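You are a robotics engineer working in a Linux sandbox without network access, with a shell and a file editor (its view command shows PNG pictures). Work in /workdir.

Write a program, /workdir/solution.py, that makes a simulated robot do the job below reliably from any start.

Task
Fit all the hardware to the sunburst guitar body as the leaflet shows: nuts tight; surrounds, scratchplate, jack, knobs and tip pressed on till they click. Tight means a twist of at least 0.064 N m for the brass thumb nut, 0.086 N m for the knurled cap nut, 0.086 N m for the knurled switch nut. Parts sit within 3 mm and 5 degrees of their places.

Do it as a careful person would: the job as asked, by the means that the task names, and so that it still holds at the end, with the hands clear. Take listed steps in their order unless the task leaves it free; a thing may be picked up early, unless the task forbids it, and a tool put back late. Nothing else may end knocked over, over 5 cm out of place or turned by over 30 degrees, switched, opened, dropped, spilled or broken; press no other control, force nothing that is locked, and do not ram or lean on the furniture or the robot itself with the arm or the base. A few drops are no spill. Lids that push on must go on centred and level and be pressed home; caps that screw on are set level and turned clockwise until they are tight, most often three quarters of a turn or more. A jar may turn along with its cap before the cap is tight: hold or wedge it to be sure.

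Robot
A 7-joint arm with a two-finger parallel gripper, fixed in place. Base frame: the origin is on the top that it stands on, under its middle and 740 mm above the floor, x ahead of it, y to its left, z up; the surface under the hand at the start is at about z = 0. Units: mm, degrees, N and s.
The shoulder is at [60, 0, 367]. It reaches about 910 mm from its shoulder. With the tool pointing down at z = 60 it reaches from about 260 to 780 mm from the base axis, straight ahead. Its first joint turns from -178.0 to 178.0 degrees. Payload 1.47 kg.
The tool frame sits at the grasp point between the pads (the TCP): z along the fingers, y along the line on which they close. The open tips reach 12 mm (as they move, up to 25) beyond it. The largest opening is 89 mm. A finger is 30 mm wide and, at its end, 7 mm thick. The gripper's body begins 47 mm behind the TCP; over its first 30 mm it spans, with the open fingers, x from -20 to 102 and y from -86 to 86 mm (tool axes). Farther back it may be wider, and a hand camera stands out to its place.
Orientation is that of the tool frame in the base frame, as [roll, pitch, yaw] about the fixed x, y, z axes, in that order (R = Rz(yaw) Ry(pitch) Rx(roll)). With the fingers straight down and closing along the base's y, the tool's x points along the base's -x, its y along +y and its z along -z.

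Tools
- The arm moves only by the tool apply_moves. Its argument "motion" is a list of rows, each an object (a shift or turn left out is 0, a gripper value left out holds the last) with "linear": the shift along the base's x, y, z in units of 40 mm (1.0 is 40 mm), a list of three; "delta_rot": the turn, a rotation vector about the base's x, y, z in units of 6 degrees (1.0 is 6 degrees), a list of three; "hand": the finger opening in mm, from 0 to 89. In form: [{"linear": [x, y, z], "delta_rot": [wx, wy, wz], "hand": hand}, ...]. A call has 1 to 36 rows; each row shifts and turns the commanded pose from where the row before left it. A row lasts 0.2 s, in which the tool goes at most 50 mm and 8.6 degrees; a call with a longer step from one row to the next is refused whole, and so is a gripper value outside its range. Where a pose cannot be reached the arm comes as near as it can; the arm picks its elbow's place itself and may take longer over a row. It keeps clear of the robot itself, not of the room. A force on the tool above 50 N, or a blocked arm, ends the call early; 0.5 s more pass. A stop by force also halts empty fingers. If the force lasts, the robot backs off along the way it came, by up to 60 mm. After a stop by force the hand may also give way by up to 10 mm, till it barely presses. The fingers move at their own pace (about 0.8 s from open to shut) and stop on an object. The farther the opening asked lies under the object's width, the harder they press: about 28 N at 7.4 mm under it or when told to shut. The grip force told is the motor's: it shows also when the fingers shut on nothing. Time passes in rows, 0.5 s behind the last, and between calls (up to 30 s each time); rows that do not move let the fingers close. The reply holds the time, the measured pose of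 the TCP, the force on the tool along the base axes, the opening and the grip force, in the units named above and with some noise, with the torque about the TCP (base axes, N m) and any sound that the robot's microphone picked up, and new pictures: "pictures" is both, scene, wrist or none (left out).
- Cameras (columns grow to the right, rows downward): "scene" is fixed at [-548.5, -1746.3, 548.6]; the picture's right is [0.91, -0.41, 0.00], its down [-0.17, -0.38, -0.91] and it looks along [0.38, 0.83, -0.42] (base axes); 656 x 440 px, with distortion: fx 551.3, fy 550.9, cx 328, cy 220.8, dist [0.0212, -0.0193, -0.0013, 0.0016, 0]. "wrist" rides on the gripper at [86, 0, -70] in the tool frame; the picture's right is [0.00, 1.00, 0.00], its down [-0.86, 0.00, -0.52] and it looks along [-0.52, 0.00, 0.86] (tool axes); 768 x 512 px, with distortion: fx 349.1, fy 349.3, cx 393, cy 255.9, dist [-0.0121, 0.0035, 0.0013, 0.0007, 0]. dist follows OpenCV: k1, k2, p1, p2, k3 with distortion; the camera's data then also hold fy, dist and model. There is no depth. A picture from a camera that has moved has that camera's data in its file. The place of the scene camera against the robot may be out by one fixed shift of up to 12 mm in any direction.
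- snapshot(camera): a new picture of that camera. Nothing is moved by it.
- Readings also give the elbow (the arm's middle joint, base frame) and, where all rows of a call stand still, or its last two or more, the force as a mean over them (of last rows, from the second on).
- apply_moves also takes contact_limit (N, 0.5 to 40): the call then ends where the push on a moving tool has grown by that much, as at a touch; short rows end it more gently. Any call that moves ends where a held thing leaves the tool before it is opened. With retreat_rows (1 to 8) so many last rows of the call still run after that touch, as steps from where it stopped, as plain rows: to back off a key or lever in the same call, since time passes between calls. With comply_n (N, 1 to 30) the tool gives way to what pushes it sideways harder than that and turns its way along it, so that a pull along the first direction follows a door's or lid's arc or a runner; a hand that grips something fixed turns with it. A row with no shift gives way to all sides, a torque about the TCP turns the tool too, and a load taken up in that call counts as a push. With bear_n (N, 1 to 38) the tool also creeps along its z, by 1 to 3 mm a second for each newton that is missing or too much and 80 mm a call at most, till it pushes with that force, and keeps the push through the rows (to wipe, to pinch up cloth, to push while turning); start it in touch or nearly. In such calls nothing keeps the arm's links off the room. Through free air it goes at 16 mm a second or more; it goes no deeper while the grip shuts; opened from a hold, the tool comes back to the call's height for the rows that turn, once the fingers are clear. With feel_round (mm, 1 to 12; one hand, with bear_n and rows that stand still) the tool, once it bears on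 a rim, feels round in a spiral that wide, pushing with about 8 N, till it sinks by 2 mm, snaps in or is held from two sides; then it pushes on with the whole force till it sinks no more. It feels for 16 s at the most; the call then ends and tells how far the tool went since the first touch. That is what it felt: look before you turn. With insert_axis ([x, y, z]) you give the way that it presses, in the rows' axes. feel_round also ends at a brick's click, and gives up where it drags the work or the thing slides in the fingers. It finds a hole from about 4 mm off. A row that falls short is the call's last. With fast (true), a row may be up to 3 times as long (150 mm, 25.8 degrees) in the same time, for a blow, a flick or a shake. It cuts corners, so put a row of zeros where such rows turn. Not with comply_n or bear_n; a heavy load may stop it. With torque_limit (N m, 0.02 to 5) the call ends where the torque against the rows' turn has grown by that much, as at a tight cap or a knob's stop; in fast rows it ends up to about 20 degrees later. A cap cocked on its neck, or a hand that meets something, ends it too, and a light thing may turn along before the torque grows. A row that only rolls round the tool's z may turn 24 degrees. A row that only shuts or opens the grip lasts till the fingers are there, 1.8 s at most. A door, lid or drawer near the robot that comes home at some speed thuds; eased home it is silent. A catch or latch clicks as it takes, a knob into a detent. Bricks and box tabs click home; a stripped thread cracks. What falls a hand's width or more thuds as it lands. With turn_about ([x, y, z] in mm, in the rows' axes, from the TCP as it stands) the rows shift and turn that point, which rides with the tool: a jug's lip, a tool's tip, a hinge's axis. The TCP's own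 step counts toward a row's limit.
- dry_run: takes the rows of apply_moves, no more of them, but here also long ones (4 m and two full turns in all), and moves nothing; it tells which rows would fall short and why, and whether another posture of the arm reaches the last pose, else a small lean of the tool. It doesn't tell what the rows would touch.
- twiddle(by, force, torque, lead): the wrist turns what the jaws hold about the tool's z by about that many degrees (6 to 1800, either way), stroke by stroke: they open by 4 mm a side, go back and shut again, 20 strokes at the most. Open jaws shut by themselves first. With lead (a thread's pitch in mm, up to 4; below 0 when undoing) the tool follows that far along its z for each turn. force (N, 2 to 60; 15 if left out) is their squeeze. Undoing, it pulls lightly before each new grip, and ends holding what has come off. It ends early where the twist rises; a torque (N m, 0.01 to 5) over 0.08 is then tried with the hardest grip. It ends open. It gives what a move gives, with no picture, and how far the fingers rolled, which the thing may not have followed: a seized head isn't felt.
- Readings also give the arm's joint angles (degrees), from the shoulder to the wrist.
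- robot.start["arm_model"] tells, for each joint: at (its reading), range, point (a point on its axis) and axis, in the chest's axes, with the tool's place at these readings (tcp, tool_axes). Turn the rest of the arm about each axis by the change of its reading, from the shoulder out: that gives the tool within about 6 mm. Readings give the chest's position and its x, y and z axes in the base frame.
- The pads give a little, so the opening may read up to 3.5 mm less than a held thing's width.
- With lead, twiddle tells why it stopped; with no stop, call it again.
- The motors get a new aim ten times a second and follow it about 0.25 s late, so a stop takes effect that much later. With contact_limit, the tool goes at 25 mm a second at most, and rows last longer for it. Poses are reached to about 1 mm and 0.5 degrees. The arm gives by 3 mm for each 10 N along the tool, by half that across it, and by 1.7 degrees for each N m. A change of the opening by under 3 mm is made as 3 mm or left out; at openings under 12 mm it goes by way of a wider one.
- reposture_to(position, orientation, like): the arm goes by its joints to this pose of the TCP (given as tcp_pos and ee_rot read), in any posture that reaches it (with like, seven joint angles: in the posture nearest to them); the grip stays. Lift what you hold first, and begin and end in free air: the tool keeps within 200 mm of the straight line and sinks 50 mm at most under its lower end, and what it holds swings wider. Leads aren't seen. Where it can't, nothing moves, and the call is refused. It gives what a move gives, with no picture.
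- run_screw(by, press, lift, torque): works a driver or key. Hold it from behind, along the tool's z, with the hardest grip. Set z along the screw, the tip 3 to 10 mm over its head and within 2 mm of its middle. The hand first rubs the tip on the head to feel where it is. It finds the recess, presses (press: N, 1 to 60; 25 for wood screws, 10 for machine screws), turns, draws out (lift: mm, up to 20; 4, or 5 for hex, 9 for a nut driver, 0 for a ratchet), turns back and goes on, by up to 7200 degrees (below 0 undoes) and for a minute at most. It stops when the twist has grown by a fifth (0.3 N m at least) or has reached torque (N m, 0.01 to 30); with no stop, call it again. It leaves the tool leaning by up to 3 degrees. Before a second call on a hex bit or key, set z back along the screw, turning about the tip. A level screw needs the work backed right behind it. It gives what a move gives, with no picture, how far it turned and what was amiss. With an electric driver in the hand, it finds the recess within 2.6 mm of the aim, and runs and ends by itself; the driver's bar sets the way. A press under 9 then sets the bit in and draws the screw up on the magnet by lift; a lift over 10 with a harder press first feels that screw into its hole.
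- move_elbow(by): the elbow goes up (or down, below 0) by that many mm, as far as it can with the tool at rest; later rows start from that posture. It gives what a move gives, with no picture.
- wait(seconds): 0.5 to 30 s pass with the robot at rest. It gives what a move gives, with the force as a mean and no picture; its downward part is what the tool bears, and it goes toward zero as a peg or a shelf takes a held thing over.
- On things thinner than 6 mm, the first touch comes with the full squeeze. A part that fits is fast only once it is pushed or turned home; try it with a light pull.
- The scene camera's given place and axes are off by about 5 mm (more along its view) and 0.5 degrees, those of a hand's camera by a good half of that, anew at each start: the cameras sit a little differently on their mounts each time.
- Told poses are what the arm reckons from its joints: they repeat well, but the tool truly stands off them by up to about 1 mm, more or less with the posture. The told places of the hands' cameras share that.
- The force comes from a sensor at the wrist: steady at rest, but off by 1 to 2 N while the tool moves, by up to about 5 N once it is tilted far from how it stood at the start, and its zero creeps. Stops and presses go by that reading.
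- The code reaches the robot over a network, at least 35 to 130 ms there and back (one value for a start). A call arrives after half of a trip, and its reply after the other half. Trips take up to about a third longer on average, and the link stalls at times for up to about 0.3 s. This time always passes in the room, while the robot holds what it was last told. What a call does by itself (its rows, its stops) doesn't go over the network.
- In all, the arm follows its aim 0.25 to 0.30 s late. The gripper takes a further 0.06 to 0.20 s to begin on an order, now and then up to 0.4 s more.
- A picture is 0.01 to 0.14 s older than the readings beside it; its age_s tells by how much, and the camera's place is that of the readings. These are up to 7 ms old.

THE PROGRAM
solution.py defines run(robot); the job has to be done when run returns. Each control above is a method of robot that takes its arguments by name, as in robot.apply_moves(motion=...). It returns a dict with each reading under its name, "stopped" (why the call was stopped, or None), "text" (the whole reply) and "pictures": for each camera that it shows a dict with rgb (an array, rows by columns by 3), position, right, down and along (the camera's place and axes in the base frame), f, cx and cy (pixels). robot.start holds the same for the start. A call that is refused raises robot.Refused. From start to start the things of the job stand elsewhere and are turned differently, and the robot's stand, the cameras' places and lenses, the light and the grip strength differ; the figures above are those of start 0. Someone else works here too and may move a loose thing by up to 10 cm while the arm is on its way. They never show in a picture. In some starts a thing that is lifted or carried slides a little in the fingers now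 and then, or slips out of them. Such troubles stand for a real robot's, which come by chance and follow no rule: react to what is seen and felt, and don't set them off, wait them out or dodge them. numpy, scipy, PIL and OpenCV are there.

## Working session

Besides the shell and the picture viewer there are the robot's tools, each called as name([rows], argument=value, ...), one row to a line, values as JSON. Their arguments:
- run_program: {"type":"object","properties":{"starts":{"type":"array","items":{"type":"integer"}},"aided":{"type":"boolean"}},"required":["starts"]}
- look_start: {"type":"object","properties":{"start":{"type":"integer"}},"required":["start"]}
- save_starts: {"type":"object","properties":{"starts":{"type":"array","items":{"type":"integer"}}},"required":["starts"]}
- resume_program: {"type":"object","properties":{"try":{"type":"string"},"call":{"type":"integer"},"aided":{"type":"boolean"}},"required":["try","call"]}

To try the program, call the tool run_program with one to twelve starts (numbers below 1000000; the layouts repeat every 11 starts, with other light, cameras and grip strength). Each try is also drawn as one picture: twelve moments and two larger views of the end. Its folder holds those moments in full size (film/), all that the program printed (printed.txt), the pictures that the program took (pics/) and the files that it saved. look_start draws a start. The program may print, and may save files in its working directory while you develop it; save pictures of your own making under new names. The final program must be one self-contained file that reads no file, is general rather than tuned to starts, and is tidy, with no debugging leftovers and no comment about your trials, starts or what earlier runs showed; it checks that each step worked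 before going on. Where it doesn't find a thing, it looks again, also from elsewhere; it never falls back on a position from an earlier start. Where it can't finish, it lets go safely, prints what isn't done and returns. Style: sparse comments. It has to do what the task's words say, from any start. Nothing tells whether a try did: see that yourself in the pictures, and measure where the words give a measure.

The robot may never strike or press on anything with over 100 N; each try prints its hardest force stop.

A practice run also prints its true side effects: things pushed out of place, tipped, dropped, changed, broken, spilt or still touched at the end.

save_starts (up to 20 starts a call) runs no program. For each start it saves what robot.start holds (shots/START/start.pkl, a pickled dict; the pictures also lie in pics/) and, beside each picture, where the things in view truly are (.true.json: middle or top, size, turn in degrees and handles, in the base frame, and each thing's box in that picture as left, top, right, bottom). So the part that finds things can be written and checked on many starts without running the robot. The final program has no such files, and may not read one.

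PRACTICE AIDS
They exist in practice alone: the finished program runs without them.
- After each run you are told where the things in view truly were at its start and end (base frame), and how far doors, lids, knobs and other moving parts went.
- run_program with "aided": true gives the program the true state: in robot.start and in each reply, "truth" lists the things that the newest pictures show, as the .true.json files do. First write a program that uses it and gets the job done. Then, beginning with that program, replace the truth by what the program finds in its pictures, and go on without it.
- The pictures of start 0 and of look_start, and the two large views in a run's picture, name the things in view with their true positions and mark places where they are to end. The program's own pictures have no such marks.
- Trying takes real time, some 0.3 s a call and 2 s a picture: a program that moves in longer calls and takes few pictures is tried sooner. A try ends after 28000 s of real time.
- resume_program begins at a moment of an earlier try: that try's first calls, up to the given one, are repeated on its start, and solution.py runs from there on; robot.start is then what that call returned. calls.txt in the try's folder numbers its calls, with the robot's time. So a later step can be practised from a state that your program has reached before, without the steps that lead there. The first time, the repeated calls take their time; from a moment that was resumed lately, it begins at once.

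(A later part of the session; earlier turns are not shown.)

```bash
cd /workdir && cat src/i_hand.py src/e_arm.py
```

```text
# ---------------------------------------------------------------- taking, carrying and laying down

class Handler(Planner):
    def go(self, way):
        if not self.travel(way.top, way.joints):
            self.check_grip()
            raise Setback('the way is barred')
        self.check_grip()

    def check_grip(self):
        if self.held and self.arm.width < self.held.kind.band.width - 5:
            self.lost, self.held = self.arm.pose(self.held.centre), None
            raise Setback('the part has left the fingers')

    def descend(self, way, goal, force=4., beyond=0.):
        """Follows the way to a goal near its own, or till it meets something; tells how far above the goal it ends."""
        arm = self.arm
        poses = [Pose(pose.p + goal.p - way.goal.p, goal.R) for pose in way.poses[1:-1]]
        if arm.pose.p[2] > goal.p[2] + 12:
            poses.append(goal.shifted(Z * 9))
        if not poses or arm.move(*poses, stride=5, contact_limit=force + 2):
            arm.touch(goal.shifted(-Z * beyond), force)
        return arm.pose.p[2] - goal.p[2]

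    def leave(self, way):
        """Goes back along the way, from wherever on it the tool is. What doesn't come along is let go."""
        arm, here = self.arm, self.arm.pose
        offset = (here.p - way.goal.p) * [1, 1, 0] * (norm((here.p - way.goal.p)[:2]) < 12)
        poses = [Pose(pose.p + offset, here.R) for pose in way.poses[-2::-1] if pose.p[2] > here.p[2] - 1]
        if not poses or arm.move(*poses, stride=5, contact_limit=8):
            return self.check_grip()
        self.check_grip()
        held, self.held = self.held, None
        if held:
            self.lost = arm.pose(held.centre)
            arm.hand(way.opening)
        arm.move(Pose((*arm.pose.p[:2], way.top.p[2]), here.R), stride=5, contact_limit=25)
        if held:
            raise Setback(f'the {held.kind.name} is stuck')

    def take(self, part, grip, way):
        arm, width = self.arm, part.kind.band.width
        arm.hand(grip.opening)
        self.go(way)
        view, others = arm.look(), [(other.shape, other.pose) for other in self.things(part)]
        if len(view.outline(part.shape, part.pose, others)[0]) > 25:
            pose, score = fit(part.shape, part.pose, [view], (7, 5, 3, 2), PLANAR, others, (1.,) * 6)
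            if score < 0.5 * part.score or norm(pose.p - part.pose.p) > 4:
                raise Setback(f'the {part.kind.name} is no longer there')
            part.pose = pose
        goal = grip.on(part)
        if self.descend(way, goal, beyond=1.5 * (part.kind.tips[0] < 0 and part.pose.tilt < 1)) > max(grip.bite - 2, 2):
            self.leave(way)
            raise Setback(f'the fingers met something above the {part.kind.name}')
        miss = goal.local(arm.pose.p) * [1, 0, 1]
        arm.hand(0)
        if not width - 5 < arm.width < width + 2.5:
            arm.hand(grip.opening)
            self.leave(way)
            raise Setback(f'the fingers missed the {part.kind.name}')
        self.loose.remove(part)
        self.held = Part(part.kind, grip.tool.inv().shifted(-miss))
        self.leave(way)

    def lay(self, lean):
        """Lays the held part on a free place."""
        arm, held = self.arm, self.held
        part = Part(held.kind, arm.pose @ held.pose)
        way = self.way_to_spot(part, held.pose, lean)
        if not way:
            raise GiveUp(f'there is no room for the {held.kind.name}')
        self.go(way)
        self.descend(way, way.goal, 3, beyond=3)
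        self.check_grip()
        part.pose, part.merit, self.held = arm.pose @ held.pose, 9., None
        self.loose.append(part)
        arm.hand(held.kind.band.width + 18)
        self.leave(way)

    def shift(self, *parts):
        """Lays the first of these parts that can be gripped on a free place, as upright as can be."""
        for part in parts:
            if self.plan_shift(part):
                part = part if part is self.seen else self.inspect(part)
                plan = part and self.plan_shift(part)
                if not plan:
                    raise Setback('a part has moved')
                self.take(part, *plan)
                return self.lay(plan[0].lean)
        raise Setback(f'the fingers have no room at the {parts[0].kind.name}')

    def fetch(self, seat):
        """Takes a part for the seat in a plain grip, and gives the way to the seat. What hinders is laid aside first."""
        misfits = 0
        for _ in range(6):
            part = self.locate(seat.kind)
            riders, grip = self.riders(part), None
            for grip, way in itertools.islice(() if riders else self.picks(part, True), 12):
                onward = self.way_to_seat(seat, grip.tool)
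                if onward:
                    self.take(part, grip, way)
                    return onward
            misfits += bool(grip)
            if misfits == 2:
                raise OutOfReach(f'the place of the {seat.kind.name} is out of reach')
            self.shift(*riders or [part] + self.neighbours(part))
        raise Setback(f'the {seat.kind.name} does not lie right')

    def see_held(self, view):
        """Finds how the part sits in the fingers; tells whether that is still about as it was taken."""
        held, tool = self.held, self.arm.pose
        free = np.kron(np.eye(2), tool.R.T)[[0, 1, 2, 4, 5] if held.kind.period else [0, 1, 2]]
        pose, score = fit(held.shape, tool @ held.pose, [view], (6, 4, 3, 2, 2), free, stiffness=(2, 2, 12, 15, 15, 15))
        held.pose, held.score = tool.inv() @ pose, score
        return score > 0.2


# ---------------------------------------------------------------- the arm

def pointing(yaw, lean=0.):
    """Fingers down, the camera on the side of that heading; a lean swings the tips to that side."""
    return turn(Z, yaw) @ turn(Y, -lean) @ np.diag([1., -1, -1])


def facing(R):
    """The heading and the lean that pointing would need to turn the tool so."""
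    return heading(np.cross(Z, R[:, 1])), math.degrees(math.atan2(R[2, 0], -R[2, 2]))


def azimuth(point):
    return heading(point - SHOULDER)


def viewpoint(target, distance, yaw, slant):
    """The tool's pose from which the camera sees the target from that heading, so far off the vertical."""
    R = pointing(yaw, 31.2 - slant)
    return Pose(target - R @ (View.NOMINAL.p + View.NOMINAL.axis * distance), R)


def finger_boxes(width, shut=None):
    """Lower and upper corners of the blocks that one finger fills as it closes from width to shut."""
    shut = width if shut is None else shut
    tip, inner, outer = reach(min(max(shut, 18), width)), shut / 2, width / 2
    return vec([(-15, inner, tip - 20), (15, outer + 7, tip)], [(-15.5, inner, tip - 44), (15.5, outer + 13, tip - 16)])


def hand_boxes(width):
    return vec([(-19, 0, -50), (19, width / 2 + 23, reach(width) - 42)], [(-22, 0, -80), (102, 50, -52)],
               [(-22, 0, -80), (22, min(86, width / 2 + 50), -40)], [(-40, 0, -150), (102, 55, -77)],
               [(-46, 0, -290), (46, 46, -150)])


def box_gap(points, boxes):
    """How far the nearest point lies outside the boxes and their mirror images; below zero, how deep inside."""
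    if not len(points):
        return 99.
    q = np.array([points[:, 0], np.abs(points[:, 1]), points[:, 2]], np.float32)
    boxes = boxes.astype(np.float32)[..., None]
    out = np.maximum(boxes[:, 0] - q, q - boxes[:, 1])
    deepest = out.max(1).min()
    return float(deepest if deepest < 0 else np.sqrt((np.maximum(out, 0) ** 2).sum(1).min()))


def box_corners(boxes):
    corners = boxes[:, list(itertools.product((0, 1), repeat=3)), [0, 1, 2]].reshape(-1, 3)
    return np.vstack([corners, corners * [1, -1, 1]])


class Arm:
    def __init__(self, robot):
        self.robot, self.clicks, self.blocks = robot, 0, 0
        self.read(robot.start)
        self.mount = np.zeros(6)
        model, chest = robot.start['arm_model'], vec(*robot.start['chest position'])
        self.home, self.limits = np.array(model['at']), np.array(model['range'])
        self.pivots, self.axes = model['point'] + chest, unit(np.array(model['axis']))
        self.home_pose = Pose(model['tcp'] + chest, np.array(model['tool_axes']).T)

    def read(self, reply):
        self.reply = reply
        self.pose = Pose(reply['tcp_pos'], Rotation.from_euler('xyz', reply['ee_rot'], degrees=True).as_matrix())
        self.joints, self.width = np.array(reply['joint angles']), reply['width']
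        self.force = np.array(reply.get('mean force', reply['wrist_force']))
        self.clicks += bool(re.search('heard:.*(snap|click)', reply.get('text', '')))
        self.blocks += 'blocked' in (reply.get('stopped') or '')
        return reply

    def forward(self, joints):
        moved, pivots, axes = Pose(), [], []
        for pivot, axis, change in zip(self.pivots, self.axes, joints - self.home):
            pivots.append(moved(pivot))
            axes.append(moved.R @ axis)
            R = from_rotvec(axis * change)
            moved = moved @ Pose(pivot - R @ pivot, R)
        return moved @ self.home_pose, np.array(pivots), np.array(axes)

    def posture(self, pose, swivel=0., seed=None):
        """Joint angles for the pose with the elbow up and the third joint near swivel, or None."""
        side = azimuth(pose.p - 200 * pose.axis)
        roll = wrap(side - facing(pose.R)[0])
        joints = vec(side - swivel / 2, 15, swivel, 120, 0, 55, np.clip(roll, -170, 170)) if seed is None else seed
        for count in range(40):
            at, pivots, axes = self.forward(joints)
            error = np.r_[(pose.p - at.p) / 200, cv2.Rodrigues(pose.R @ at.R.T)[0].ravel()]
            if np.abs(error).max() < 2e-3 and (count > 5 or seed is not None):
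                return joints
            slope = np.vstack([np.cross(axes, at.p - pivots).T / 200, axes.T])
            pull = np.radians(vec(0, 0, swivel - joints[2], 0, -0.2 * joints[4], 0, 0)) * (count < 6 and seed is None)
            step = pull + slope.T @ np.linalg.solve(slope @ slope.T + 1e-3 * np.eye(6), error - slope @ pull)
            joints = np.clip(joints + np.degrees(step) / max(1, np.abs(step).max() / 0.4), *(self.limits + [4, -4]).T)
        return None

    def links(self, joints):
        """The tool's pose and points along the middle of the arm."""
        pose, pivots, axes = self.forward(joints)
        knots = vec(pivots[1], pivots[2], pivots[3], pivots[4] - 342 * axes[4], pivots[4], pivots[6] - 97 * axes[6])
        return pose, np.vstack([np.linspace(a, b, 2 + int(norm(b - a) / 40))[1:] for a, b in zip(knots, knots[1:])])

    @staticmethod
    def rows(start, poses, stride=45., swivel=8.4):
        rows = []
        for pose in poses:
            shift, spin = pose.p - start.p, rotvec(pose.R @ start.R.T)
            count = max(1, math.ceil(norm(shift) / stride), math.ceil(norm(spin) / swivel))
            rows += [{'linear': (shift / count / 40).tolist(), 'delta_rot': (spin / count / 6).tolist()}
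                     for _ in range(count)]
            start = pose
        return rows

    def move(self, *poses, stride=45., **options):
        """Goes through the poses in straight lines; tells whether it got to the last."""
        rows = self.rows(self.pose, poses, stride)
        for i in range(0, len(rows), 36):
            if self.read(self.robot.apply_moves(motion=rows[i:i + 36], **options))['stopped']:
                return False
        return norm(poses[-1].p - self.pose.p) + 2 * norm(rotvec(poses[-1].R @ self.pose.R.T)) < 8

    def rise(self, height):
        return self.move(self.pose.shifted(Z * height), stride=20)

    def haul(self, step):
        """Shifts the tool against a load, under which it lags behind its aim, and ends relaxed."""
        start, sent, way = self.pose.p, 0., unit(step)
        for _ in range(3):
            rest = min((start + step - self.pose.p) @ way, norm(step) + 25 - sent)
            if rest > 2:
                self.move(self.pose.shifted(way * rest), stride=6)
                sent += rest
                if self.reply['stopped']:
                    return
        self.move(self.pose.shifted(self.pose.p - start - way * sent), stride=6)

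    def hand(self, opening):
        self.read(self.robot.apply_moves(motion=[{'hand': float(np.clip(opening, 0, 89))}]))

    def touch(self, goal, force=4., stride=2.):
        """Goes slowly to the goal, or till it meets something."""
        return self.move(goal, stride=stride, contact_limit=force)

    def feel(self):
        """Feels round under the tool for a way further down."""
        self.read(self.robot.apply_moves(motion=[{}] * 3, bear_n=8, feel_round=4))

    def grind(self, force, *angles):
        """Turns the tool to each of these angles in turn while it bears down with that force."""
        self.move(*[Pose(self.pose.p, turn(Z, a) @ self.pose.R) for a in angles], bear_n=force)

    def twist(self, degrees, pitch, torque):
        """Turns a nut clockwise; tells whether it came tight."""
        return 'twist' in (self.read(self.robot.twiddle(by=degrees, force=15, lead=pitch, torque=torque))['stopped'] or '')

    def jump(self, joints, pose):
        """Goes by the joints to a pose that these angles reach."""
        try:
            reply = self.robot.reposture_to(position=pose.p.tolist(), like=joints.tolist(),
                                            orientation=Rotation.from_matrix(pose.R).as_euler('xyz', degrees=True).tolist())
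        except self.robot.Refused:
            return False
        return not self.read(reply)['stopped']

    def look(self):
        """A picture with the arm at rest."""
        picture = self.read(self.robot.apply_moves(motion=[{}], pictures='wrist'))['pictures']['wrist']
        return View(picture, self.width, self.mount)
```

```bash
cd /workdir && cat src/c_models.py dev/hooks.py dev/build.py
```

```text
# ---------------------------------------------------------------- the guitar body
# Its frame: the origin lies on the top face amid the bridge pickup's cavity, x points to the neck.

TOP = 45.
BODY = vec((-191, 0), (-178, 70), (-157, 107), (-130, 130), (-97, 144), (-56, 145), (-23, 134), (11, 114), (38, 100),
           (61, 96), (95, 104), (128, 113), (155, 115), (186, 110), (204, 99), (208, 83), (202, 70), (179, 50),
           (173, 36), (179, 26), (179, -27), (159, -31), (145, -44), (155, -56), (176, -68), (179, -78), (169, -95),
           (145, -107), (125, -109), (91, -102), (54, -94), (28, -100), (-6, -120), (-43, -139), (-80, -145),
           (-117, -137), (-151, -115), (-174, -81), (-188, -41))[::-1]
PICKUPS, BATTERY, JACK, SWITCH = ((0, 0), (90, 0)), (78, -69), (-158, -52), (148, 78)
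POSTS, STUDS = ((-44, 37), (-44, -37)), ((-90, 41), (-90, -41))
VOLUMES, TONES = ((-88, -80), (-38, -88)), ((-122, -112), (-68, -122))
PLATE_HOLES = ((34, -60), (128, -58), (118, -90))
CAVITIES = [box(39.1, 71.1, *xy) for xy in PICKUPS] + [box(50.1, 28.3, *BATTERY)]
HOLES = [circle(6.45, *JACK)] + [circle(2.35, *xy) for xy in PLATE_HOLES]
OPENINGS = Shape([], lines=[(0, outline) for outline in CAVITIES + HOLES])
POST = Shape([(0, 3, circle(5.5)), (3, 22, circle(2))], cone=(22, 24, 2, 1.2), spacing=1)
STUD = Shape([(0, 3, circle(7)), (3, 21, circle(4))], cone=(21, 24, 4, 2.8), spacing=1)
SHAFT = Shape([(3, 13.5, circle(3))], cone=(13.5, 15.4, 3, 2), spacing=1)
TOGGLE = Shape([(0, 9, circle(6)), (9, 11, circle(5)), (11, 24, circle(1.7))], spacing=1)
FIXTURES = [(shape, flat(*xy, 0)) for shape, places in ((POST, POSTS), (STUD, STUDS), (SHAFT, VOLUMES + TONES), (TOGGLE, [SWITCH]))
            for xy in places]
FIXTURES += [(Shape([], lines=[(0, outline - outline.mean(0))]), flat(*outline.mean(0), 0)) for outline in CAVITIES + HOLES]


# ---------------------------------------------------------------- the hardware
# Each part's frame has its origin amid the underside and z up, as the part sits on the guitar.

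def dots(z, r, places):
    return [(z, circle(r, *xy)) for xy in places]


POLES = list(itertools.product((-9.5, 9.5), np.arange(-2.5, 3) * 10.1))
PLATE_CENTRE = vec(80, -74)
PLATE_PEGS = vec(*PLATE_HOLES) - PLATE_CENTRE
PLATE_OUTLINE = vec((-55.6, 23.4), (-54.2, 4.5), (-52.3, 1.4), (-30, -13.7), (25, -23), (46.5, -24.8), (49.7, -23.5),
                    (51.8, -20.4), (58, 3.7), (56.4, 22.7), (54, 25), (-54, 25))
THUMB_NUT = Shape([(0, 5.8, circle(9.7))], [(0, 5.8, circle(2.4))], spacing=1.2)
CAP_NUT = Shape([(0, 9.8, circle(8.9))], [(0, 9, circle(4.4))], cone=(9.8, 11.8, 8.9, 7.6), spacing=1.2)
SWITCH_NUT = Shape([(0, 7.6, circle(9.6))], [(0, 7.6, circle(6.4))], spacing=1.2)
WASHER = Shape([(0, 2.4, circle(15.8))], [(0, 2.4, circle(6.6))], spacing=1.5)
KNOB = Shape([(0, 14.2, circle(12.3))], [(0, 11, circle(3.4))], dots(15, 7, [(0, 0)]), spacing=1.5)
TIP = Shape([(0, 14, circle(5.8))], [(0, 11, circle(2))], cone=(14, 17, 5.8, 3.6), spacing=1)
JACK_CUP = Shape([(0, 14.5, circle(6)), (14.5, 16.7, circle(12.7)), (16.7, 20, circle(6.2)), (20, 22, circle(4.5))],
                 [(10, 22, circle(2.9))], spacing=1.2)
BRIDGE = Shape([(0, 10.5, box(12.6, 89.6, r=5))], [(0, 10.5, circle(2.1, 0, y)) for y in (-37, 37)], [(10.5, box(8, 63))])
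TAILPIECE = Shape([(0, 13, box(18, 102, r=7))], [(0, 13, circle(4.3, 0, y)) for y in (-41, 41)])
NICKEL_PICKUP = Shape([(0, 24.6, box(37.2, 69.2))], lines=dots(25.4, 2.6, POLES))
BLACK_PICKUP = Shape([(0, 1.5, box(38, 70))] + [(1.5, 25.3, box(18.6, 70, x, r=9.2)) for x in (-9.5, 9.5)],
                     lines=dots(25.8, 2.6, POLES))
SURROUND = Shape([(0, 8, box(46, 90, r=3))], [(0, 8, box(39, 71))], dots(8, 2, [(0, -40.5), (0, 40.5)]))
BATTERY_BLOCK = Shape([(0, 17, box(45, 26, -1.5))], lines=[(17, box(12.5, 26, 14.75))])
SCRATCHPLATE = Shape([(0, 10, circle(2, *xy)) for xy in PLATE_PEGS] + [(10, 12.5, PLATE_OUTLINE)], lines=dots(12.7, 2.5, PLATE_PEGS))

PEGS = zip(itertools.product((-52, 0, 52), (78, 26, -26, -78)), (5, 8.6, 6.5, 6, 0, 6, 6, 5, 6, 8.6, 6.5, 5),
           (1.4, 5.5, 3.5, 2.6, 0, 2.6, 2.6, 1.6, 2.6, 5.5, 3.5, 1.6))
TRAY = Shape([(0, 10, box(153, 204.5)), (10, 24, circle(9.5, 0, 78))]
             + [solid for xy, collar, pin in PEGS if pin for solid in ((10, 17, circle(collar, *xy)), (17, 21, circle(pin, *xy)))],
             [(10, 24, circle(7, 0, 78))])


class Band:
    """Where the pads can hold a part: an upright line from z0 to z1, amid faces that lie across the heading."""

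    def __init__(self, width, z0, z1, across=None, at=(0, 0), slide=0):
        self.width, self.line = width, level(np.tile(at, (20, 1)), 0) + Z * np.linspace(z0, z1, 20)[:, None]
        self.sides = range(0, 360, 15) if across is None else (across - 90, across + 90)
        self.slide = slide


class Kind:
    """A sort of part. It looks the same after a turn by period (0: round), and may lie at these tilts.

    In a plain grip the fingertips reach down to a height between the two given as tips.
    The tints bound the shares of the colour cues.
    """

    def __init__(self, name, shape, count, band, tips, tints, period=0, tilts=(0,)):
        self.name, self.shape, self.count, self.band, self.tips = name, shape, count, band, tips
        self.tints, self.period, self.tilts = tints, period, tilts
        foot = shape.points[shape.points[:, 2] == 0]
        self.topple = math.degrees(math.atan2(np.abs(foot[:, :2]).max(0).min(), shape.bulk[:, 2].mean()))


PALE = dict(warm=(0, 0.2), dark=(0, 0.3), blue=(0, 0.2))
BLACK = dict(warm=(0, 0.15), dark=(0.35, 1))
GOLD = dict(warm=(0.35, 1), red=(0, 0.3))
KINDS = {kind.name: kind for kind in (
    Kind('thumb nut', THUMB_NUT, 2, Band(19.5, 0.3, 5.5), (0, 3), GOLD, tilts=(0, 22)),
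    Kind('tailpiece', TAILPIECE, 1, Band(18, 1, 12, 0, slide=24), (2, 8), PALE, 180),
    Kind('bridge', BRIDGE, 1, Band(13, 1, 10, 0, slide=24), (1.5, 6), dict(dark=(0, 0.4), blue=(0, 0.2)), 180),
    Kind('cap nut', CAP_NUT, 2, Band(17.8, 0.5, 9.5), (2, 6), PALE, tilts=(0, 22, 90, 180)),
    Kind('black pickup', BLACK_PICKUP, 1, Band(38, 2, 25, 0, slide=12), (17.5, 20), BLACK, 180),
    Kind('nickel pickup', NICKEL_PICKUP, 1, Band(38, 2, 24, 0, slide=12), (17.5, 20), PALE, 180),
    Kind('surround', SURROUND, 2, Band(46, 0.5, 7.5, 0, slide=20), (1.5, 4), PALE, 180),
    Kind('jack', JACK_CUP, 1, Band(25.4, 14.5, 16.7), (10.5, 12.5), PALE, tilts=(0, 22, 70)),
    Kind('battery', BATTERY_BLOCK, 1, Band(26, 1, 16, 90, slide=8), (11, 13), dict(blue=(0.2, 1)), 360),
    Kind('scratchplate', SCRATCHPLATE, 1, Band(40.4, 10, 12.5, 90, (-35, 4.8), 3), (7, 9), PALE, 360),
    Kind('washer', WASHER, 1, Band(31.6, 0.2, 2.4), (-1.5, 1), BLACK, tilts=(0, 22)),
    Kind('switch nut', SWITCH_NUT, 1, Band(19.3, 0.3, 7.4), (1.5, 4.5), PALE, tilts=(0, 22)),
    Kind('gold knob', KNOB, 2, Band(24.6, 0.5, 14), (4, 9), GOLD, tilts=(0, 22, 90, 180)),
    Kind('black knob', KNOB, 2, Band(24.6, 0.5, 14), (4, 9), BLACK, tilts=(0, 22, 90, 180)),
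    Kind('tip', TIP, 1, Band(11.6, 0.5, 14), (5, 9), dict(warm=(0.4, 1), red=(0.4, 1)), tilts=(0, 90, 180)))}


class Seat:
    """A part's place on the guitar. It meets its seat at the height entry, and is carried down to the height drop.

    It is then screwed on by a thread (pitch, torque), or pressed home at one of some spots with the fingers so far open.
    """

    def __init__(self, name, xy, z, entry, drop=0., thread=None, spots=(), opening=0, clicks=True):
        self.kind, self.place, self.entry, self.drop = KINDS[name], flat(*xy, z), entry, drop
        self.thread, self.opening, self.clicks = thread, opening, clicks and bool(spots)
        self.spots = [self.place([*spot, self.kind.shape.high[2]]) for spot in spots]
        self.sweep = 75 if thread else 30 if spots and not self.kind.period else 0


MIDDLE = [(0, 0)]
SEATS = ([Seat('thumb nut', xy, 3, 21, 4, thread=(0.7, 0.1)) for xy in POSTS]
         + [Seat('tailpiece', (-90, 0), 3, 21), Seat('bridge', (-44, 0), 9, 15)]
         + [Seat('cap nut', xy, 16, 8, 6, thread=(1, 0.125)) for xy in STUDS]
         + [Seat('black pickup', PICKUPS[0], -16, 16), Seat('nickel pickup', PICKUPS[1], -16, 16)]
         + [Seat('surround', xy, 0, 10, spots=((0, 0), (0, 22), (0, -22)), opening=42) for xy in PICKUPS]
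         + [Seat('jack', JACK, -13.3, 13.3, 4, spots=MIDDLE),
            Seat('battery', BATTERY, -16, 16, 6.5, spots=((0, 0), (8, 0), (-8, 0)), clicks=False),
            Seat('scratchplate', PLATE_CENTRE, -6.5, 6.5, 1, spots=((13, 5), (-22, 9), (38, 5))),
            Seat('washer', SWITCH, 0, 11, 3), Seat('switch nut', SWITCH, 2.4, 8.6, 5, thread=(1, 0.125))]
         + [Seat('gold knob', xy, 3.3, 12, spots=MIDDLE) for xy in VOLUMES]
         + [Seat('black knob', xy, 3.3, 12, spots=MIDDLE) for xy in TONES]
         + [Seat('tip', SWITCH, 14, 10, spots=MIDDLE)])

# ---- development hooks
import pickle, time, traceback, sys, os, functools
np.set_printoptions(suppress=True, precision=1, linewidth=190)
LOG = []; TAG = ['']; JOB = [None]; CALLS = [0]
_out = open('out.txt', 'w'); _raw = open('raw.txt', 'w')
def say(*a):
    print(*a, file=_out, flush=True); print('##', *a, file=_raw, flush=True)
_look = Arm.look
def look(self):
    v = _look(self); j = JOB[0]
    pic = dict(self.reply['pictures']['wrist'])
    LOG.append(dict(tag=TAG[0], pic=pic, width=self.width, q=self.joints, p=self.pose.p, R=self.pose.R, truth=self.reply.get('truth'), mount=self.mount.copy(), time=self.reply['time'],
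                    body=j and j.body and (j.body.p, j.body.R), held=j and j.held and (j.held.kind.name, j.held.pose.p, j.held.pose.R), n=j and len(j.fitted)))
    v.index = len(LOG) - 1
    pic['rgb'] = cv2.imencode('.png', pic['rgb'])[1]
    return v
Arm.look = look
def save(): pickle.dump(LOG, open('log.pkl', 'wb'))
class Spy:
    def __init__(s, r): s.r, s.start, s.Refused = r, r.start, r.Refused
    def __getattr__(s, n):
        f = getattr(s.r, n)
        def g(**k):
            CALLS[0] += n != 'dry_run'
            try: r = f(**k)
            except s.Refused as e: print(CALLS[0], n, 'REFUSED', e, file=_raw); raise
            m = k.get('motion', []); o = {a: b for a, b in k.items() if a not in ('motion', 'like', 'orientation', 'position')}
            d = sum((np.array(x.get('linear', [0, 0, 0])) * 40 for x in m), np.zeros(3))
            t = ' ; '.join(l for l in r['text'].split('\n') if not re.match(r'(time|tcp_pos|ee_rot|wrist_force|moment|width|grasp_force|joint angles|elbow|chest|mean force|truth|picture|New pic|joints allow)', l))
            t = t.replace('the force on the tool changed by as much as was asked', 'CONTACT'); t = re.sub('; the commanded pose now lies[^;]*', '', t)
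            if 'tcp_pos' in r:
                b = JOB[0] and JOB[0].body; p = b.local(r['tcp_pos']) if b else vec(*r['tcp_pos'])
                print(CALLS[0], f"t{r['time']:.0f}", n[:5], len(m), d if d.any() else '', m[0].get('hand', '') if m else '', o or '', '->', p, vec(*r['ee_rot']), 'F', vec(*r['wrist_force']), 'Mz', r['moment'][2], 'w', r['width'], t[:300], np.round(r['joint angles']).astype(int) if n != 'apply_moves' else '', file=_raw, flush=True)
            else: print(CALLS[0], n, t[:200], file=_raw, flush=True)
            return r
        return g
def state(j):
    P = lambda p: p and (p.p, p.R)
    return dict(mount=j.arm.mount, frame=P(j.frame), body=P(j.body), tray=j.tray and P(j.tray.pose), white=j.white, n=len(j.fitted), extra={k: v for k, v in vars(j).items() if isinstance(v, (int, float))},
                loose=[(p.kind.name, P(p.pose), p.merit, p.score) for p in j.loose], time=j.arm.reply['time'])
def restore(j, s):
    j.arm.mount = s['mount']; j.settle(Pose(*s['frame']).shifted(Z * TOP)); j.body = Pose(*s['body']); j.white = s['white']; vars(j).update(s['extra'])
    j.tray = Part(None, Pose(*s['tray']), TRAY); j.fitted = SEATS[:s['n']]
    for n, p, m, sc in s['loose']:
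        j.loose.append(Part(KINDS[n], Pose(*p))); j.loose[-1].merit, j.loose[-1].score = m, sc
CK = []
def checkpoint(j):
    CK.append(state(j)); pickle.dump(CK, open('ck.pkl', 'wb')); say(f'CK n={len(j.fitted)} t={CK[-1]["time"]} call={CALLS[0]} real={time.time() - T0:.0f} cpu={time.process_time():.0f}')
def resume(j, robot):
    import glob
    for f in sorted(glob.glob('/workdir/runs/*/ck.pkl'))[::-1]:
        for s in pickle.load(open(f, 'rb')):
            if abs(s['time'] - robot.start['time']) < 0.06: restore(j, s); say('resumed', f, s['n']); return True
    raise RuntimeError('no checkpoint at %s' % robot.start['time'])
TN={'brass thumb nut':'thumb nut','knurled cap nut':'cap nut','knurled switch nut':'switch nut','black switch washer':'washer','gold volume knob':'gold knob','black tone knob':'black knob','amber switch tip':'tip','round jack cup':'jack','guitar bridge':'bridge','guitar tailpiece':'tailpiece','nickel humbucker':'nickel pickup','black humbucker':'black pickup','cream pickup surround':'surround','blue block battery':'battery','cream scratchplate':'scratchplate'}
def tr(j, kind, c):
    T = [t for t in (LOG[-1]['truth'] or []) if TN.get(t['name']) == kind.name] if LOG else []
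    if not T: return ''
    t = min(T, key=lambda t: norm(vec(*t['centre']) - c))
    return f"[true-est {(vec(*t['centre']) - c) @ j.body.R} t{t.get('tilt')}]"
def spy(cls, name, after):
    f = getattr(cls, name)
    @functools.wraps(f)
    def g(j, *a, **k):
        old = TAG[0]; TAG[0] = name
        try: r = f(j, *a, **k)
        except (Setback, GiveUp) as e:
            if not hasattr(e, 'said'): e.said = 1; say(f'  !! {name} t{j.arm.reply["time"]:.0f} v{len(LOG)-1}:', e)
            raise
        finally: TAG[0] = old
        m = after(j, r, *a, **k)
        if m: say(f'  {name}', m)
        return r
    setattr(cls, name, g)
spy(Scout, 'inspect', lambda j, r, p: f'v{len(LOG)-1} {p.kind.name} ' + (f'{j.frame.local(r.centre)} t{r.pose.tilt:.0f} s{r.score:.2f} {tr(j, r.kind, r.centre)}' if r else 'GONE'))
spy(Scout, 'take_stock', lambda j, r, *a: f'{len(j.loose)} missing {[k.name for k in j.missing()]}')
spy(Scout, 'look_about', lambda j, r, p, h: f'v{len(LOG)-1} {j.frame.local(p)} missing {[k.name for k in j.missing()]}')
spy(Scout, 'spot_guitar', lambda j, r: f'{j.frame.local(j.body.p)} {wrap(j.body.yaw - j.frame.yaw):.1f}')
spy(Handler, 'take', lambda j, r, p, g, w: f'{p.kind.name} lean {facing(w.goal.R)[1]:.0f}>{g.lean:.0f} roll {wrap(facing(w.goal.R)[0]-azimuth(w.goal.p)):.0f} bite {g.bite:.1f} w{j.arm.width} miss {j.held.pose.p - g.tool.inv().p}')
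spy(Handler, 'lay', lambda j, r, l: f'{j.frame.local(j.loose[-1].centre)} t{j.loose[-1].pose.tilt:.0f}')
spy(Fitter, 'aim', lambda j, r, s, sp: f'v{len(LOG)-1} held {j.held.pose.p} t{(j.arm.pose @ j.held.pose).tilt:.1f} s{j.held.score:.2f} {tr(j, s.kind, j.arm.pose(j.held.centre))} body {j.frame.local(j.body.p)[:2]} {wrap(j.body.yaw - j.frame.yaw):.2f} s{j.sighted:.2f}')
spy(Fitter, 'insert', lambda j, r, s, w: f'off {(j.arm.pose.p - r.p) @ j.body.R} F{j.arm.force} clicks {j.arm.clicks}')
spy(Fitter, 'screw', lambda j, r, s, h: f'{r} off {(j.arm.pose.p - h.p) @ j.body.R}')
spy(Fitter, 'press', lambda j, r, s, *a: f'clicks {j.arm.clicks} stages {STAGES}')
STAGES = []
_touch = Arm.touch
def touch(a, g, f=4., st=2.):
    r = _touch(a, g, f, st)
    if TAG[0] != 'press': STAGES.clear()
    else: STAGES.append((round(float(f)), round(float(a.pose.p[2] - TOP - reach(a.width)), 1), a.clicks))
    return r
Arm.touch = touch
spy(Fitter, 'regrip', lambda j, r, s, w, h, z: f'{z:.1f}')
spy(Fitter, 'gap', lambda j, r, s: f'v{len(LOG)-1} {r and round(r, 1)} {tr(j, s.kind, (j.body @ s.place)(s.kind.shape.centre))}')
spy(Job, 'drag', lambda j, r, d: f'{d:.0f} {r} dragged {j.dragged:.1f}')
spy(Job, 'make_room', lambda *a: '')
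spy(Fitter, 'mount', lambda *a: '')
spy(Fitter, 'start_thread', lambda j, r: f'{r}')
spy(Handler, 'leave', lambda *a: '')
def guarded(f):
    def run(robot):
        t = time.time()
        if 'arm_model' not in robot.start:
            robot.start['arm_model'] = pickle.load(open('/workdir/shots/0/start.pkl', 'rb'))['arm_model']
        try: f(Spy(robot))
        except Exception: say(traceback.format_exc()); print('CRASH', traceback.format_exc()[-200:])
        say('real time', round(time.time() - t)); save()
    return run

_fit_next = Job.fit_next
def fit_next(j):
    say('==', SEATS[len(j.fitted)].kind.name); _fit_next(j); checkpoint(j)
Job.fit_next = fit_next
_look2 = Arm.look
MAXT = [3700]; T0 = time.time()
def look2(a):
    if a.reply['time'] > MAXT[0]: raise RuntimeError('dev time limit')
    return _look2(a)
Arm.look = look2
_init = Job.__init__
def init(j, arm): _init(j, arm); JOB[0] = j
Job.__init__ = init
_work = Job.work
def work(j):
    if j.arm.robot.start['time'] > 5:
        resume(j, j.arm.robot); j.find_guitar = lambda: 0; j.take_stock = lambda *a: vars(j).pop('take_stock')
    _work(j)
Job.work = work
_stock = Scout.take_stock
def stock(j, *a):
    _stock(j, *a)
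    if not CK and not j.fitted: checkpoint(j)
Scout.take_stock = stock
_print = print
"usage: build.py [exp.py]  -> solution.py = src/* (+ dev hooks + experiment)"
import glob, sys
s = ''.join(open(f).read() for f in sorted(glob.glob('/workdir/src/*.py')))
if len(sys.argv) > 1:
    s += open('/workdir/dev/hooks.py').read()
    for f in sys.argv[1:]:
        if f != '-': s += '\n' + open(f).read()
open('/workdir/solution.py', 'w').write(s); compile(s, 's', 'exec')
```

```bash
cd /workdir && cat src/f_bench.py src/g_scout.py
```

```text
# ---------------------------------------------------------------- the bench
# Its frame is that of the guitar as first found, lowered to the bench top.

def easel(x0, x1):
    x, t = np.meshgrid(np.linspace(x0, x1, 45), np.linspace(0, 1, 35))
    face = np.stack([x, 161 + 193 * t, 268 * t], -1)
    return np.vstack([face.reshape(-1, 3)] + [face[::2, i] * [1, 1, k] for i in (0, -1) for k in (0.1, 0.3, 0.5, 0.7, 0.85)])


def hollowed(skin):
    for outline in CAVITIES:
        skin = np.vstack([skin[~within(skin, outline)], prism(0, -16, outline, 3), level(resample(outline, 2)[0], -8)])
    return skin


STAND = np.vstack(STAND_BLOCKS)
WALL = 356.
MAT, LEAFLET, CARTONS = box(412, 312, 14, -1), box(424, 200, 7, 261), box(240, 125, 562, 298)
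PLUGS, LEADS, LANE = [box(150, 34, 604, v) for v in (-159, 3)], box(200, 196, 585, -78), box(200, 280, -290)
FURNITURE = np.vstack([easel(-205, 219), easel(690, 1100), prism(0, 45, CARTONS, 8), prism(0, 60, box(300, 330, 875, -10), 15)]
                      + [prism(0, 22, outline, 5) for outline in PLUGS])
MAT_SKIN, BODY_SKIN = prism(0, 3, MAT, 3), hollowed(prism(3 - TOP, 0, BODY, 3))
TRAY_PLACE = flat(369.4, -48.5, 0)


class Bench:
    """What is known to be where, and how the arm gets about among it."""

    def __init__(self, arm):
        self.arm, self.fixed = arm, STAND
        self.frame = self.body = self.tray = self.held = None
        self.loose, self.fitted = [], []

    def settle(self, body):
        self.body, self.frame = body, flat(*body.p[:2], 0, body.yaw)
        self.fixed = np.vstack([STAND, self.frame(FURNITURE)])

    def mounted(self):
        """What stands on the guitar, in its frame."""
        return FIXTURES + [(seat.kind.shape, seat.place) for seat in self.fitted]

    def things(self, without=None):
        return [thing for thing in self.loose + [self.tray] if thing and thing is not without]

    def cloud(self, point, radius, without=None, body=None):
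        """Points on everything near that point."""
        body = body or self.body
        cloud = np.vstack([self.fixed, self.frame(MAT_SKIN), body(BODY_SKIN)] + [thing.skin for thing in self.things(without)]
                          + [body(pose(shape.skin)) for shape, pose in self.mounted()])
        return cloud[np.linalg.norm((cloud - point)[:, :2], axis=1) < radius]

    def bulk(self):
        """Points on the big things, the guitar counted with its hardware."""
        if self.body is None:
            return self.fixed
        return np.vstack([self.fixed, self.body(BODY_SKIN[::7] + [0, 0, 30])])

    @contextlib.contextmanager
    def holding(self, part):
        """Plans as if the hand held this part."""
        held, self.held = self.held, part
        try:
            yield
        finally:
            self.held = held

    def hand_gap(self, pose, width, cloud, floor=30.):
        boxes = np.vstack([hand_boxes(width), finger_boxes(width)])
        corners = pose(box_corners(boxes))
        if self.held:
            skin = self.held.skin
            corners = np.vstack([corners, pose(skin[::5])])
            skin[:, 1] = np.abs(skin[:, 1])
            boxes = np.vstack([boxes, [[skin.min(0), skin.max(0)]]])
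        near = cloud[np.linalg.norm(cloud - pose([0, 0, -110]), axis=1) < 230]
        wall = 99 if self.frame is None else WALL - self.frame.local(corners)[:, 1].max()
        return min(box_gap(pose.local(near), boxes), corners[:, 2].min() - floor, wall)

    def arm_gap(self, links):
        gap = np.linalg.norm(links[:, :2] - MAST, axis=1).min() - 95
        gap = min(gap, np.linalg.norm(links[-4:] - SHOULDER, axis=1).min() - 120, links[4:, 2].min() - 100)
        if self.frame is not None:
            u, v, z = self.frame.local(links).T
            gap = min(gap, WALL - 60 - v.max(), np.maximum(z - 268, 0.58 * z - 0.81 * (v - 161)).min() - 60)
        return gap

    def stance(self, *poses):
        """Joint angles for the first pose, from which the arm stays clear on its way through the others."""
        best, most = None, -12.
        for swivel in (0, 20, -20, 40, -40, 60, -60, 80):
            first = joints = self.arm.posture(poses[0], swivel)
            gap = 99
            for pose in poses:
                joints = None if joints is None else self.arm.posture(pose, seed=joints)
                gap = -99 if joints is None or joints[3] > 176 else min(gap, self.arm_gap(self.arm.links(joints)[1]))
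            if gap > most + 5:
                best, most = first, gap
            if most > 10 or (best is None and swivel == -20 and gap == -99 and azimuth(poses[0].p) < 100):
                break
        return best

    def clear_swing(self, start, end, cloud):
        """Whether the arm keeps off everything while its joints run evenly from start to end."""
        stages = [self.arm.links(joints) for joints in np.linspace(start, end, 3 + int(np.abs(end - start).max() / 6))]
        a, b = stages[0][0].p, stages[-1][0].p
        gaps = vec(*[(self.hand_gap(pose, self.arm.width, cloud), self.arm_gap(links)) for pose, links in stages])
        off_line = max(norm(np.cross(pose.p - a, unit(b - a + 1e-3))) for pose, _ in stages)
        sag = min(a[2], b[2]) - min(pose.p[2] for pose, _ in stages)
        return off_line < 170 and sag < 25 and (gaps > np.minimum((25, 0), np.minimum(gaps[0], gaps[-1]) - 4)).all()

    def travel(self, goal, joints=None):
        """Goes through free air to the goal, by way of higher poses where that is needed."""
        arm, cloud = self.arm, self.bulk()
        joints = self.stance(goal) if joints is None else joints
        if joints is None:
            return False
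        here, there = azimuth(arm.pose.p), azimuth(goal.p)

        def hub(share, z):
            side = np.clip(here + (there - here) * share, -110, 95)
            pose = flat(*SHOULDER[:2], 0, side) @ Pose((390, 0, z), pointing(0))
            return arm.posture(pose), pose

        def raised(pose, joints, rise):
            pose = pose.shifted(Z * rise)
            return arm.posture(pose, seed=joints), pose

        ways = [[], [hub(0.5, 200)], [hub(0.5, 320)], [hub(0.25, 320), hub(0.75, 320)], [hub(share, 380) for share in (0, 0.5, 1)]]
        for rise in (0, 70, 160):
            for way in ways:
                stops = [raised(arm.pose, arm.joints, rise)] * (rise > 0) + way + [raised(goal, joints, rise)] * (rise > 0)
                chain = [arm.joints] + [stop[0] for stop in stops] + [joints]
                if all(q is not None for q in chain) and all(self.clear_swing(a, b, cloud) for a, b in zip(chain, chain[1:])):
                    if all(arm.jump(*stop) for stop in stops + [(joints, goal)]):
                        return True
                    if arm.reply['stopped']:
                        return False
        return False

    def in_sight(self, eye, target):
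        cloud, way = self.fixed, unit(eye - target)
        along = (cloud - target) @ way
        between = (along > 15) & (along < norm(eye - target))
        return not (np.linalg.norm(cloud[between] - target - along[between, None] * way, axis=1) < 14).any()

    def look_at(self, target, distance, wishes, unlike=()):
        """A picture of the target from the first of the wished (roll, slant) pairs that the arm can take."""
        cloud = self.bulk()
        for roll, slant in wishes:
            pose = viewpoint(target, distance, azimuth(target) + roll, slant)
            eye = pose(View.NOMINAL.p)
            if (all(angle(eye - target, view.pose.p - target) > 22 for view in unlike)
                    and self.hand_gap(pose, self.arm.width, cloud) > 20 and self.in_sight(eye, target) and self.travel(pose)):
                return self.arm.look()
        return None

    def look_round(self, target, distance, rolls, slant=30):
        """Pictures of the target from several sides, as near to these as the arm can get."""
        views = []
        for roll in rolls:
            wishes = sorted(itertools.product(range(-165, 166, 15), range(10, 61, 10)),
                            key=lambda wish: abs(wrap(wish[0] - roll)) + 2 * abs(wish[1] - slant))
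            view = self.look_at(target, distance, wishes, views) or self.look_at(target, distance + 90, wishes, views)
            views += [view] * bool(view)
        return views


# ---------------------------------------------------------------- looking for things

class Scout(Bench):
    white = seen = lost = None

    def find_guitar(self):
        arm, views, body = self.arm, [], None
        arm.rise(430 - arm.pose.p[2])
        for sides in ((10, 60), (35, -30, 100), (-80, 130)):
            for side in sides:
                if self.travel(viewpoint(SHOULDER * [1, 1, 0] + turn(Z, side) @ X * 440, 560, side, 0)):
                    views.append(arm.look())
            body = find_body(views)
            if body:
                break
        if not body:
            raise GiveUp('the guitar body is not to be seen')
        self.settle(body)
        views = [self.look_at(body([30, 0, 0]), distance, [(roll * k, slant + more) for k in (1, 0.7) for more in (0, -10, 10)])
                 for distance, roll, slant in ((290, -100, 31), (230, -50, 20), (300, 0, 40), (330, 0, 8), (230, 50, 20), (290, 100, 31))]
        arm.mount, body, _ = calibrate([view for view in views if view], body, arm.mount)
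        self.settle(body)

    def survey(self, offset=0.):
        """Pictures of the whole bench top, as far as the arm reaches."""
        spots = plane(self.frame, (-370 + offset, 560), (-340 + offset, 300), 0, 150).reshape(-1, 3)
        local = self.frame.local(spots)
        radius = np.linalg.norm((spots - SHOULDER)[:, :2], axis=1)
        spots = spots[((np.abs(local[:, 0]) > 190) | (local[:, 1] < -170)) & (radius > 110) & (radius < 800)]
        spots = [spot for spot in spots if abs(azimuth(spot)) < 145]
        wishes = [(roll, slant) for slant in (15, 25, 5, 35, -8, 45, -20) for roll in (0, 30, -30, 60, -60)]
        spots = sorted(spots, key=azimuth, reverse=azimuth(self.arm.pose.p) > azimuth(self.frame.p))
        views = [self.look_at(spot, 270, wishes) for spot in spots]
        return [view for view in views if view]

    def missing(self):
        present = [thing.kind for thing in self.loose + self.fitted]
        return [kind for kind in KINDS.values() for _ in range(kind.count - present.count(kind))]

    def search(self, views, wanted, point=None, half=0.):
        """Scans the pictures for parts on the bench and on the guitar: all over, or round a point."""
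        u, v, _ = (0, 0, 0) if point is None else self.frame.local(point)
        window = (vec(-470, 580), vec(-400, 340)) if point is None else (u + vec(-half, half), v + vec(-half, half))
        relief = Relief(views, self.frame, *window)
        for outline in (self.body(level(BODY, 0)), self.frame(level(LEAFLET, 0)), self.frame(level(CARTONS, 0))):
            relief.bar(outline)
        found = scan(relief, views, self.white, wanted, self.things(), 0)
        if point is not None and within(self.body.local([point]), BODY * (1 + half / 100))[0]:
            relief = Relief(views, self.frame.shifted(Z * (TOP - 17.5)), *window, supports=17)
            relief.bar(self.body(level(BODY, 0)), outside=True)
            known = [Part(None, self.body @ pose, shape) for shape, pose in self.mounted()]
            found += scan(relief, views, self.white, wanted, self.things() + known, TOP + 25)
        found.sort(key=lambda part: -part.merit)
        return [part for n, part in enumerate(found) if [p.kind for p in found[:n]].count(part.kind) < wanted.count(part.kind)]

    def take_stock(self, offset=0.):
        self.arm.hand(89)
        views = self.survey(offset)
        if self.white is None:
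            self.white = np.median(np.vstack([view.rgb[::8, ::8].reshape(-1, 3) for view in views]), 0) + 5
        middle = (self.frame @ TRAY_PLACE).p
        views += self.look_round(middle, 220, (-70, 70), 25)
        pose, score = fit(TRAY, self.frame @ TRAY_PLACE, nearest_views(views, middle, 8), (10, 6, 4, 3, 2), np.eye(6)[[0, 1, 2, 5]])
        self.tray = Part(None, flat(*pose.p[:2], 0, pose.yaw), TRAY) if score > 0.2 else None
        self.loose = []
        self.loose = self.search(views, self.missing())

    def ground(self, part):
        """Sets the part down on the face that it is seen to rest on."""
        faces = [0, 3, TOP, TOP - 16] + [10, 17] * bool(self.tray)
        faces += [other.foot + other.shape.high[2] for other in self.loose
                  if other.kind.period and norm(other.centre - part.centre) < other.shape.radius]
        if not within(self.frame.local([part.centre]), MAT)[0]:
            faces.remove(3)
        step = min((face - part.foot for face in faces), key=lambda step: abs(step + 0.5))
        part.pose = part.pose.shifted(Z * (step if abs(step + 0.5) < 2.6 else -0.5))

    def inspect(self, part):
        """Looks at a part closely and puts the result in its stead; gives None if it isn't there."""
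        self.arm.hand(89)
        views = self.look_round(part.centre, 165, (-60, 0, 60))
        self.loose.remove(part)
        found = self.search(views, [part.kind], part.centre, 24)
        if not found:
            return None
        part = polish(found[0], views)
        if 50 < part.pose.tilt < 130:
            end = heading(part.pose.axis) - azimuth(part.centre)
            views += self.look_round(part.centre, 165, (end, end + 180), 50)
            part = polish(part, views)
        if part.score - off_colour(part, views, self.white) < 0.26:
            return None
        for other in self.loose:
            near = nearest_views(views, other.centre)
            if len(near) > 1 and norm(other.centre - part.centre) < 45 + other.shape.radius:
                better = polish(Part(other.kind, other.pose), near)
                other.pose = better.pose if better.score > 0.3 else other.pose
        self.ground(part)
        part.merit, self.seen = 9., part
        self.loose.append(part)
        return part

    def look_about(self, point, half):
        """Adds the missing parts that lie round that point."""
        self.arm.hand(89)
        self.loose += self.search(self.look_round(point, 130 + half, (-90, -30, 30, 90), 25), self.missing(), point, half)

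    def locate(self, kind, hint=None):
        """A part of that kind, freshly seen from close by."""
        for attempt in range(9):
            known = sorted((part for part in self.loose if part.kind is kind), key=lambda part: -part.merit)
            if known:
                hint = known[0].centre
                part = self.inspect(known[0])
                if part:
                    return part
            if hint is not None and attempt % 3 < 2:
                self.look_about(hint, 130)
                hint = None
            else:
                self.take_stock(25. * (attempt % 4))
                if kind in self.missing():
                    self.look_about(self.body.p, 200)
        raise GiveUp(f'the {kind.name} is not to be seen')

    def landmarks(self, near, reach):
        """What can be seen on the guitar round that point of its frame."""
        return Group([(shape, pose) for shape, pose in self.mounted() if norm((pose.p - near)[:2]) < reach])

    def sight(self, view, near, others=()):
        """Corrects the guitar's pose by what a close picture shows round that point of its frame."""
        marks = self.landmarks(near, 110)
        others = list(others) + [(shape, self.body @ pose) for shape, pose in marks.members if len(shape.bulk)]
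        body, score = fit(marks, self.body, [view], (7, 5, 3, 2, 2), PLANAR, others, (1, 1, 1, 1, 1, 30))
        self.sighted = score
        if score < 0.15:
            raise Setback('the guitar body is not where it was')
        self.body = body

    def spot_guitar(self):
        """Finds the guitar's pose anew: near where it was or, failing that, from farther off."""
        self.arm.hand(89)
        marks = self.landmarks(np.zeros(3), 250)
        for distance in (260, 450, 260, 520, 300):
            views = self.look_round(self.body([-20, 0, 0]), distance, (-50, 50), 25)
            guesses = [self.body] + (body_guesses(views) if distance > 400 and views else [])
            starts = [guess.nudged(vec(*guess.R @ (du, dv, 0), 0, 0, spin))
                      for guess in guesses for du, dv, spin in itertools.product((0, -8, 8), (0, -8, 8), (0, -4, 4))]
            body, score = max((fit(marks, start, views, (8, 5, 3, 2), PLANAR) for start in starts), key=lambda found: found[1])
            if score > 0.25 or distance > 400:
                self.body = body
                if distance < 400:
                    return
        raise GiveUp('the guitar body is not to be seen')
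```

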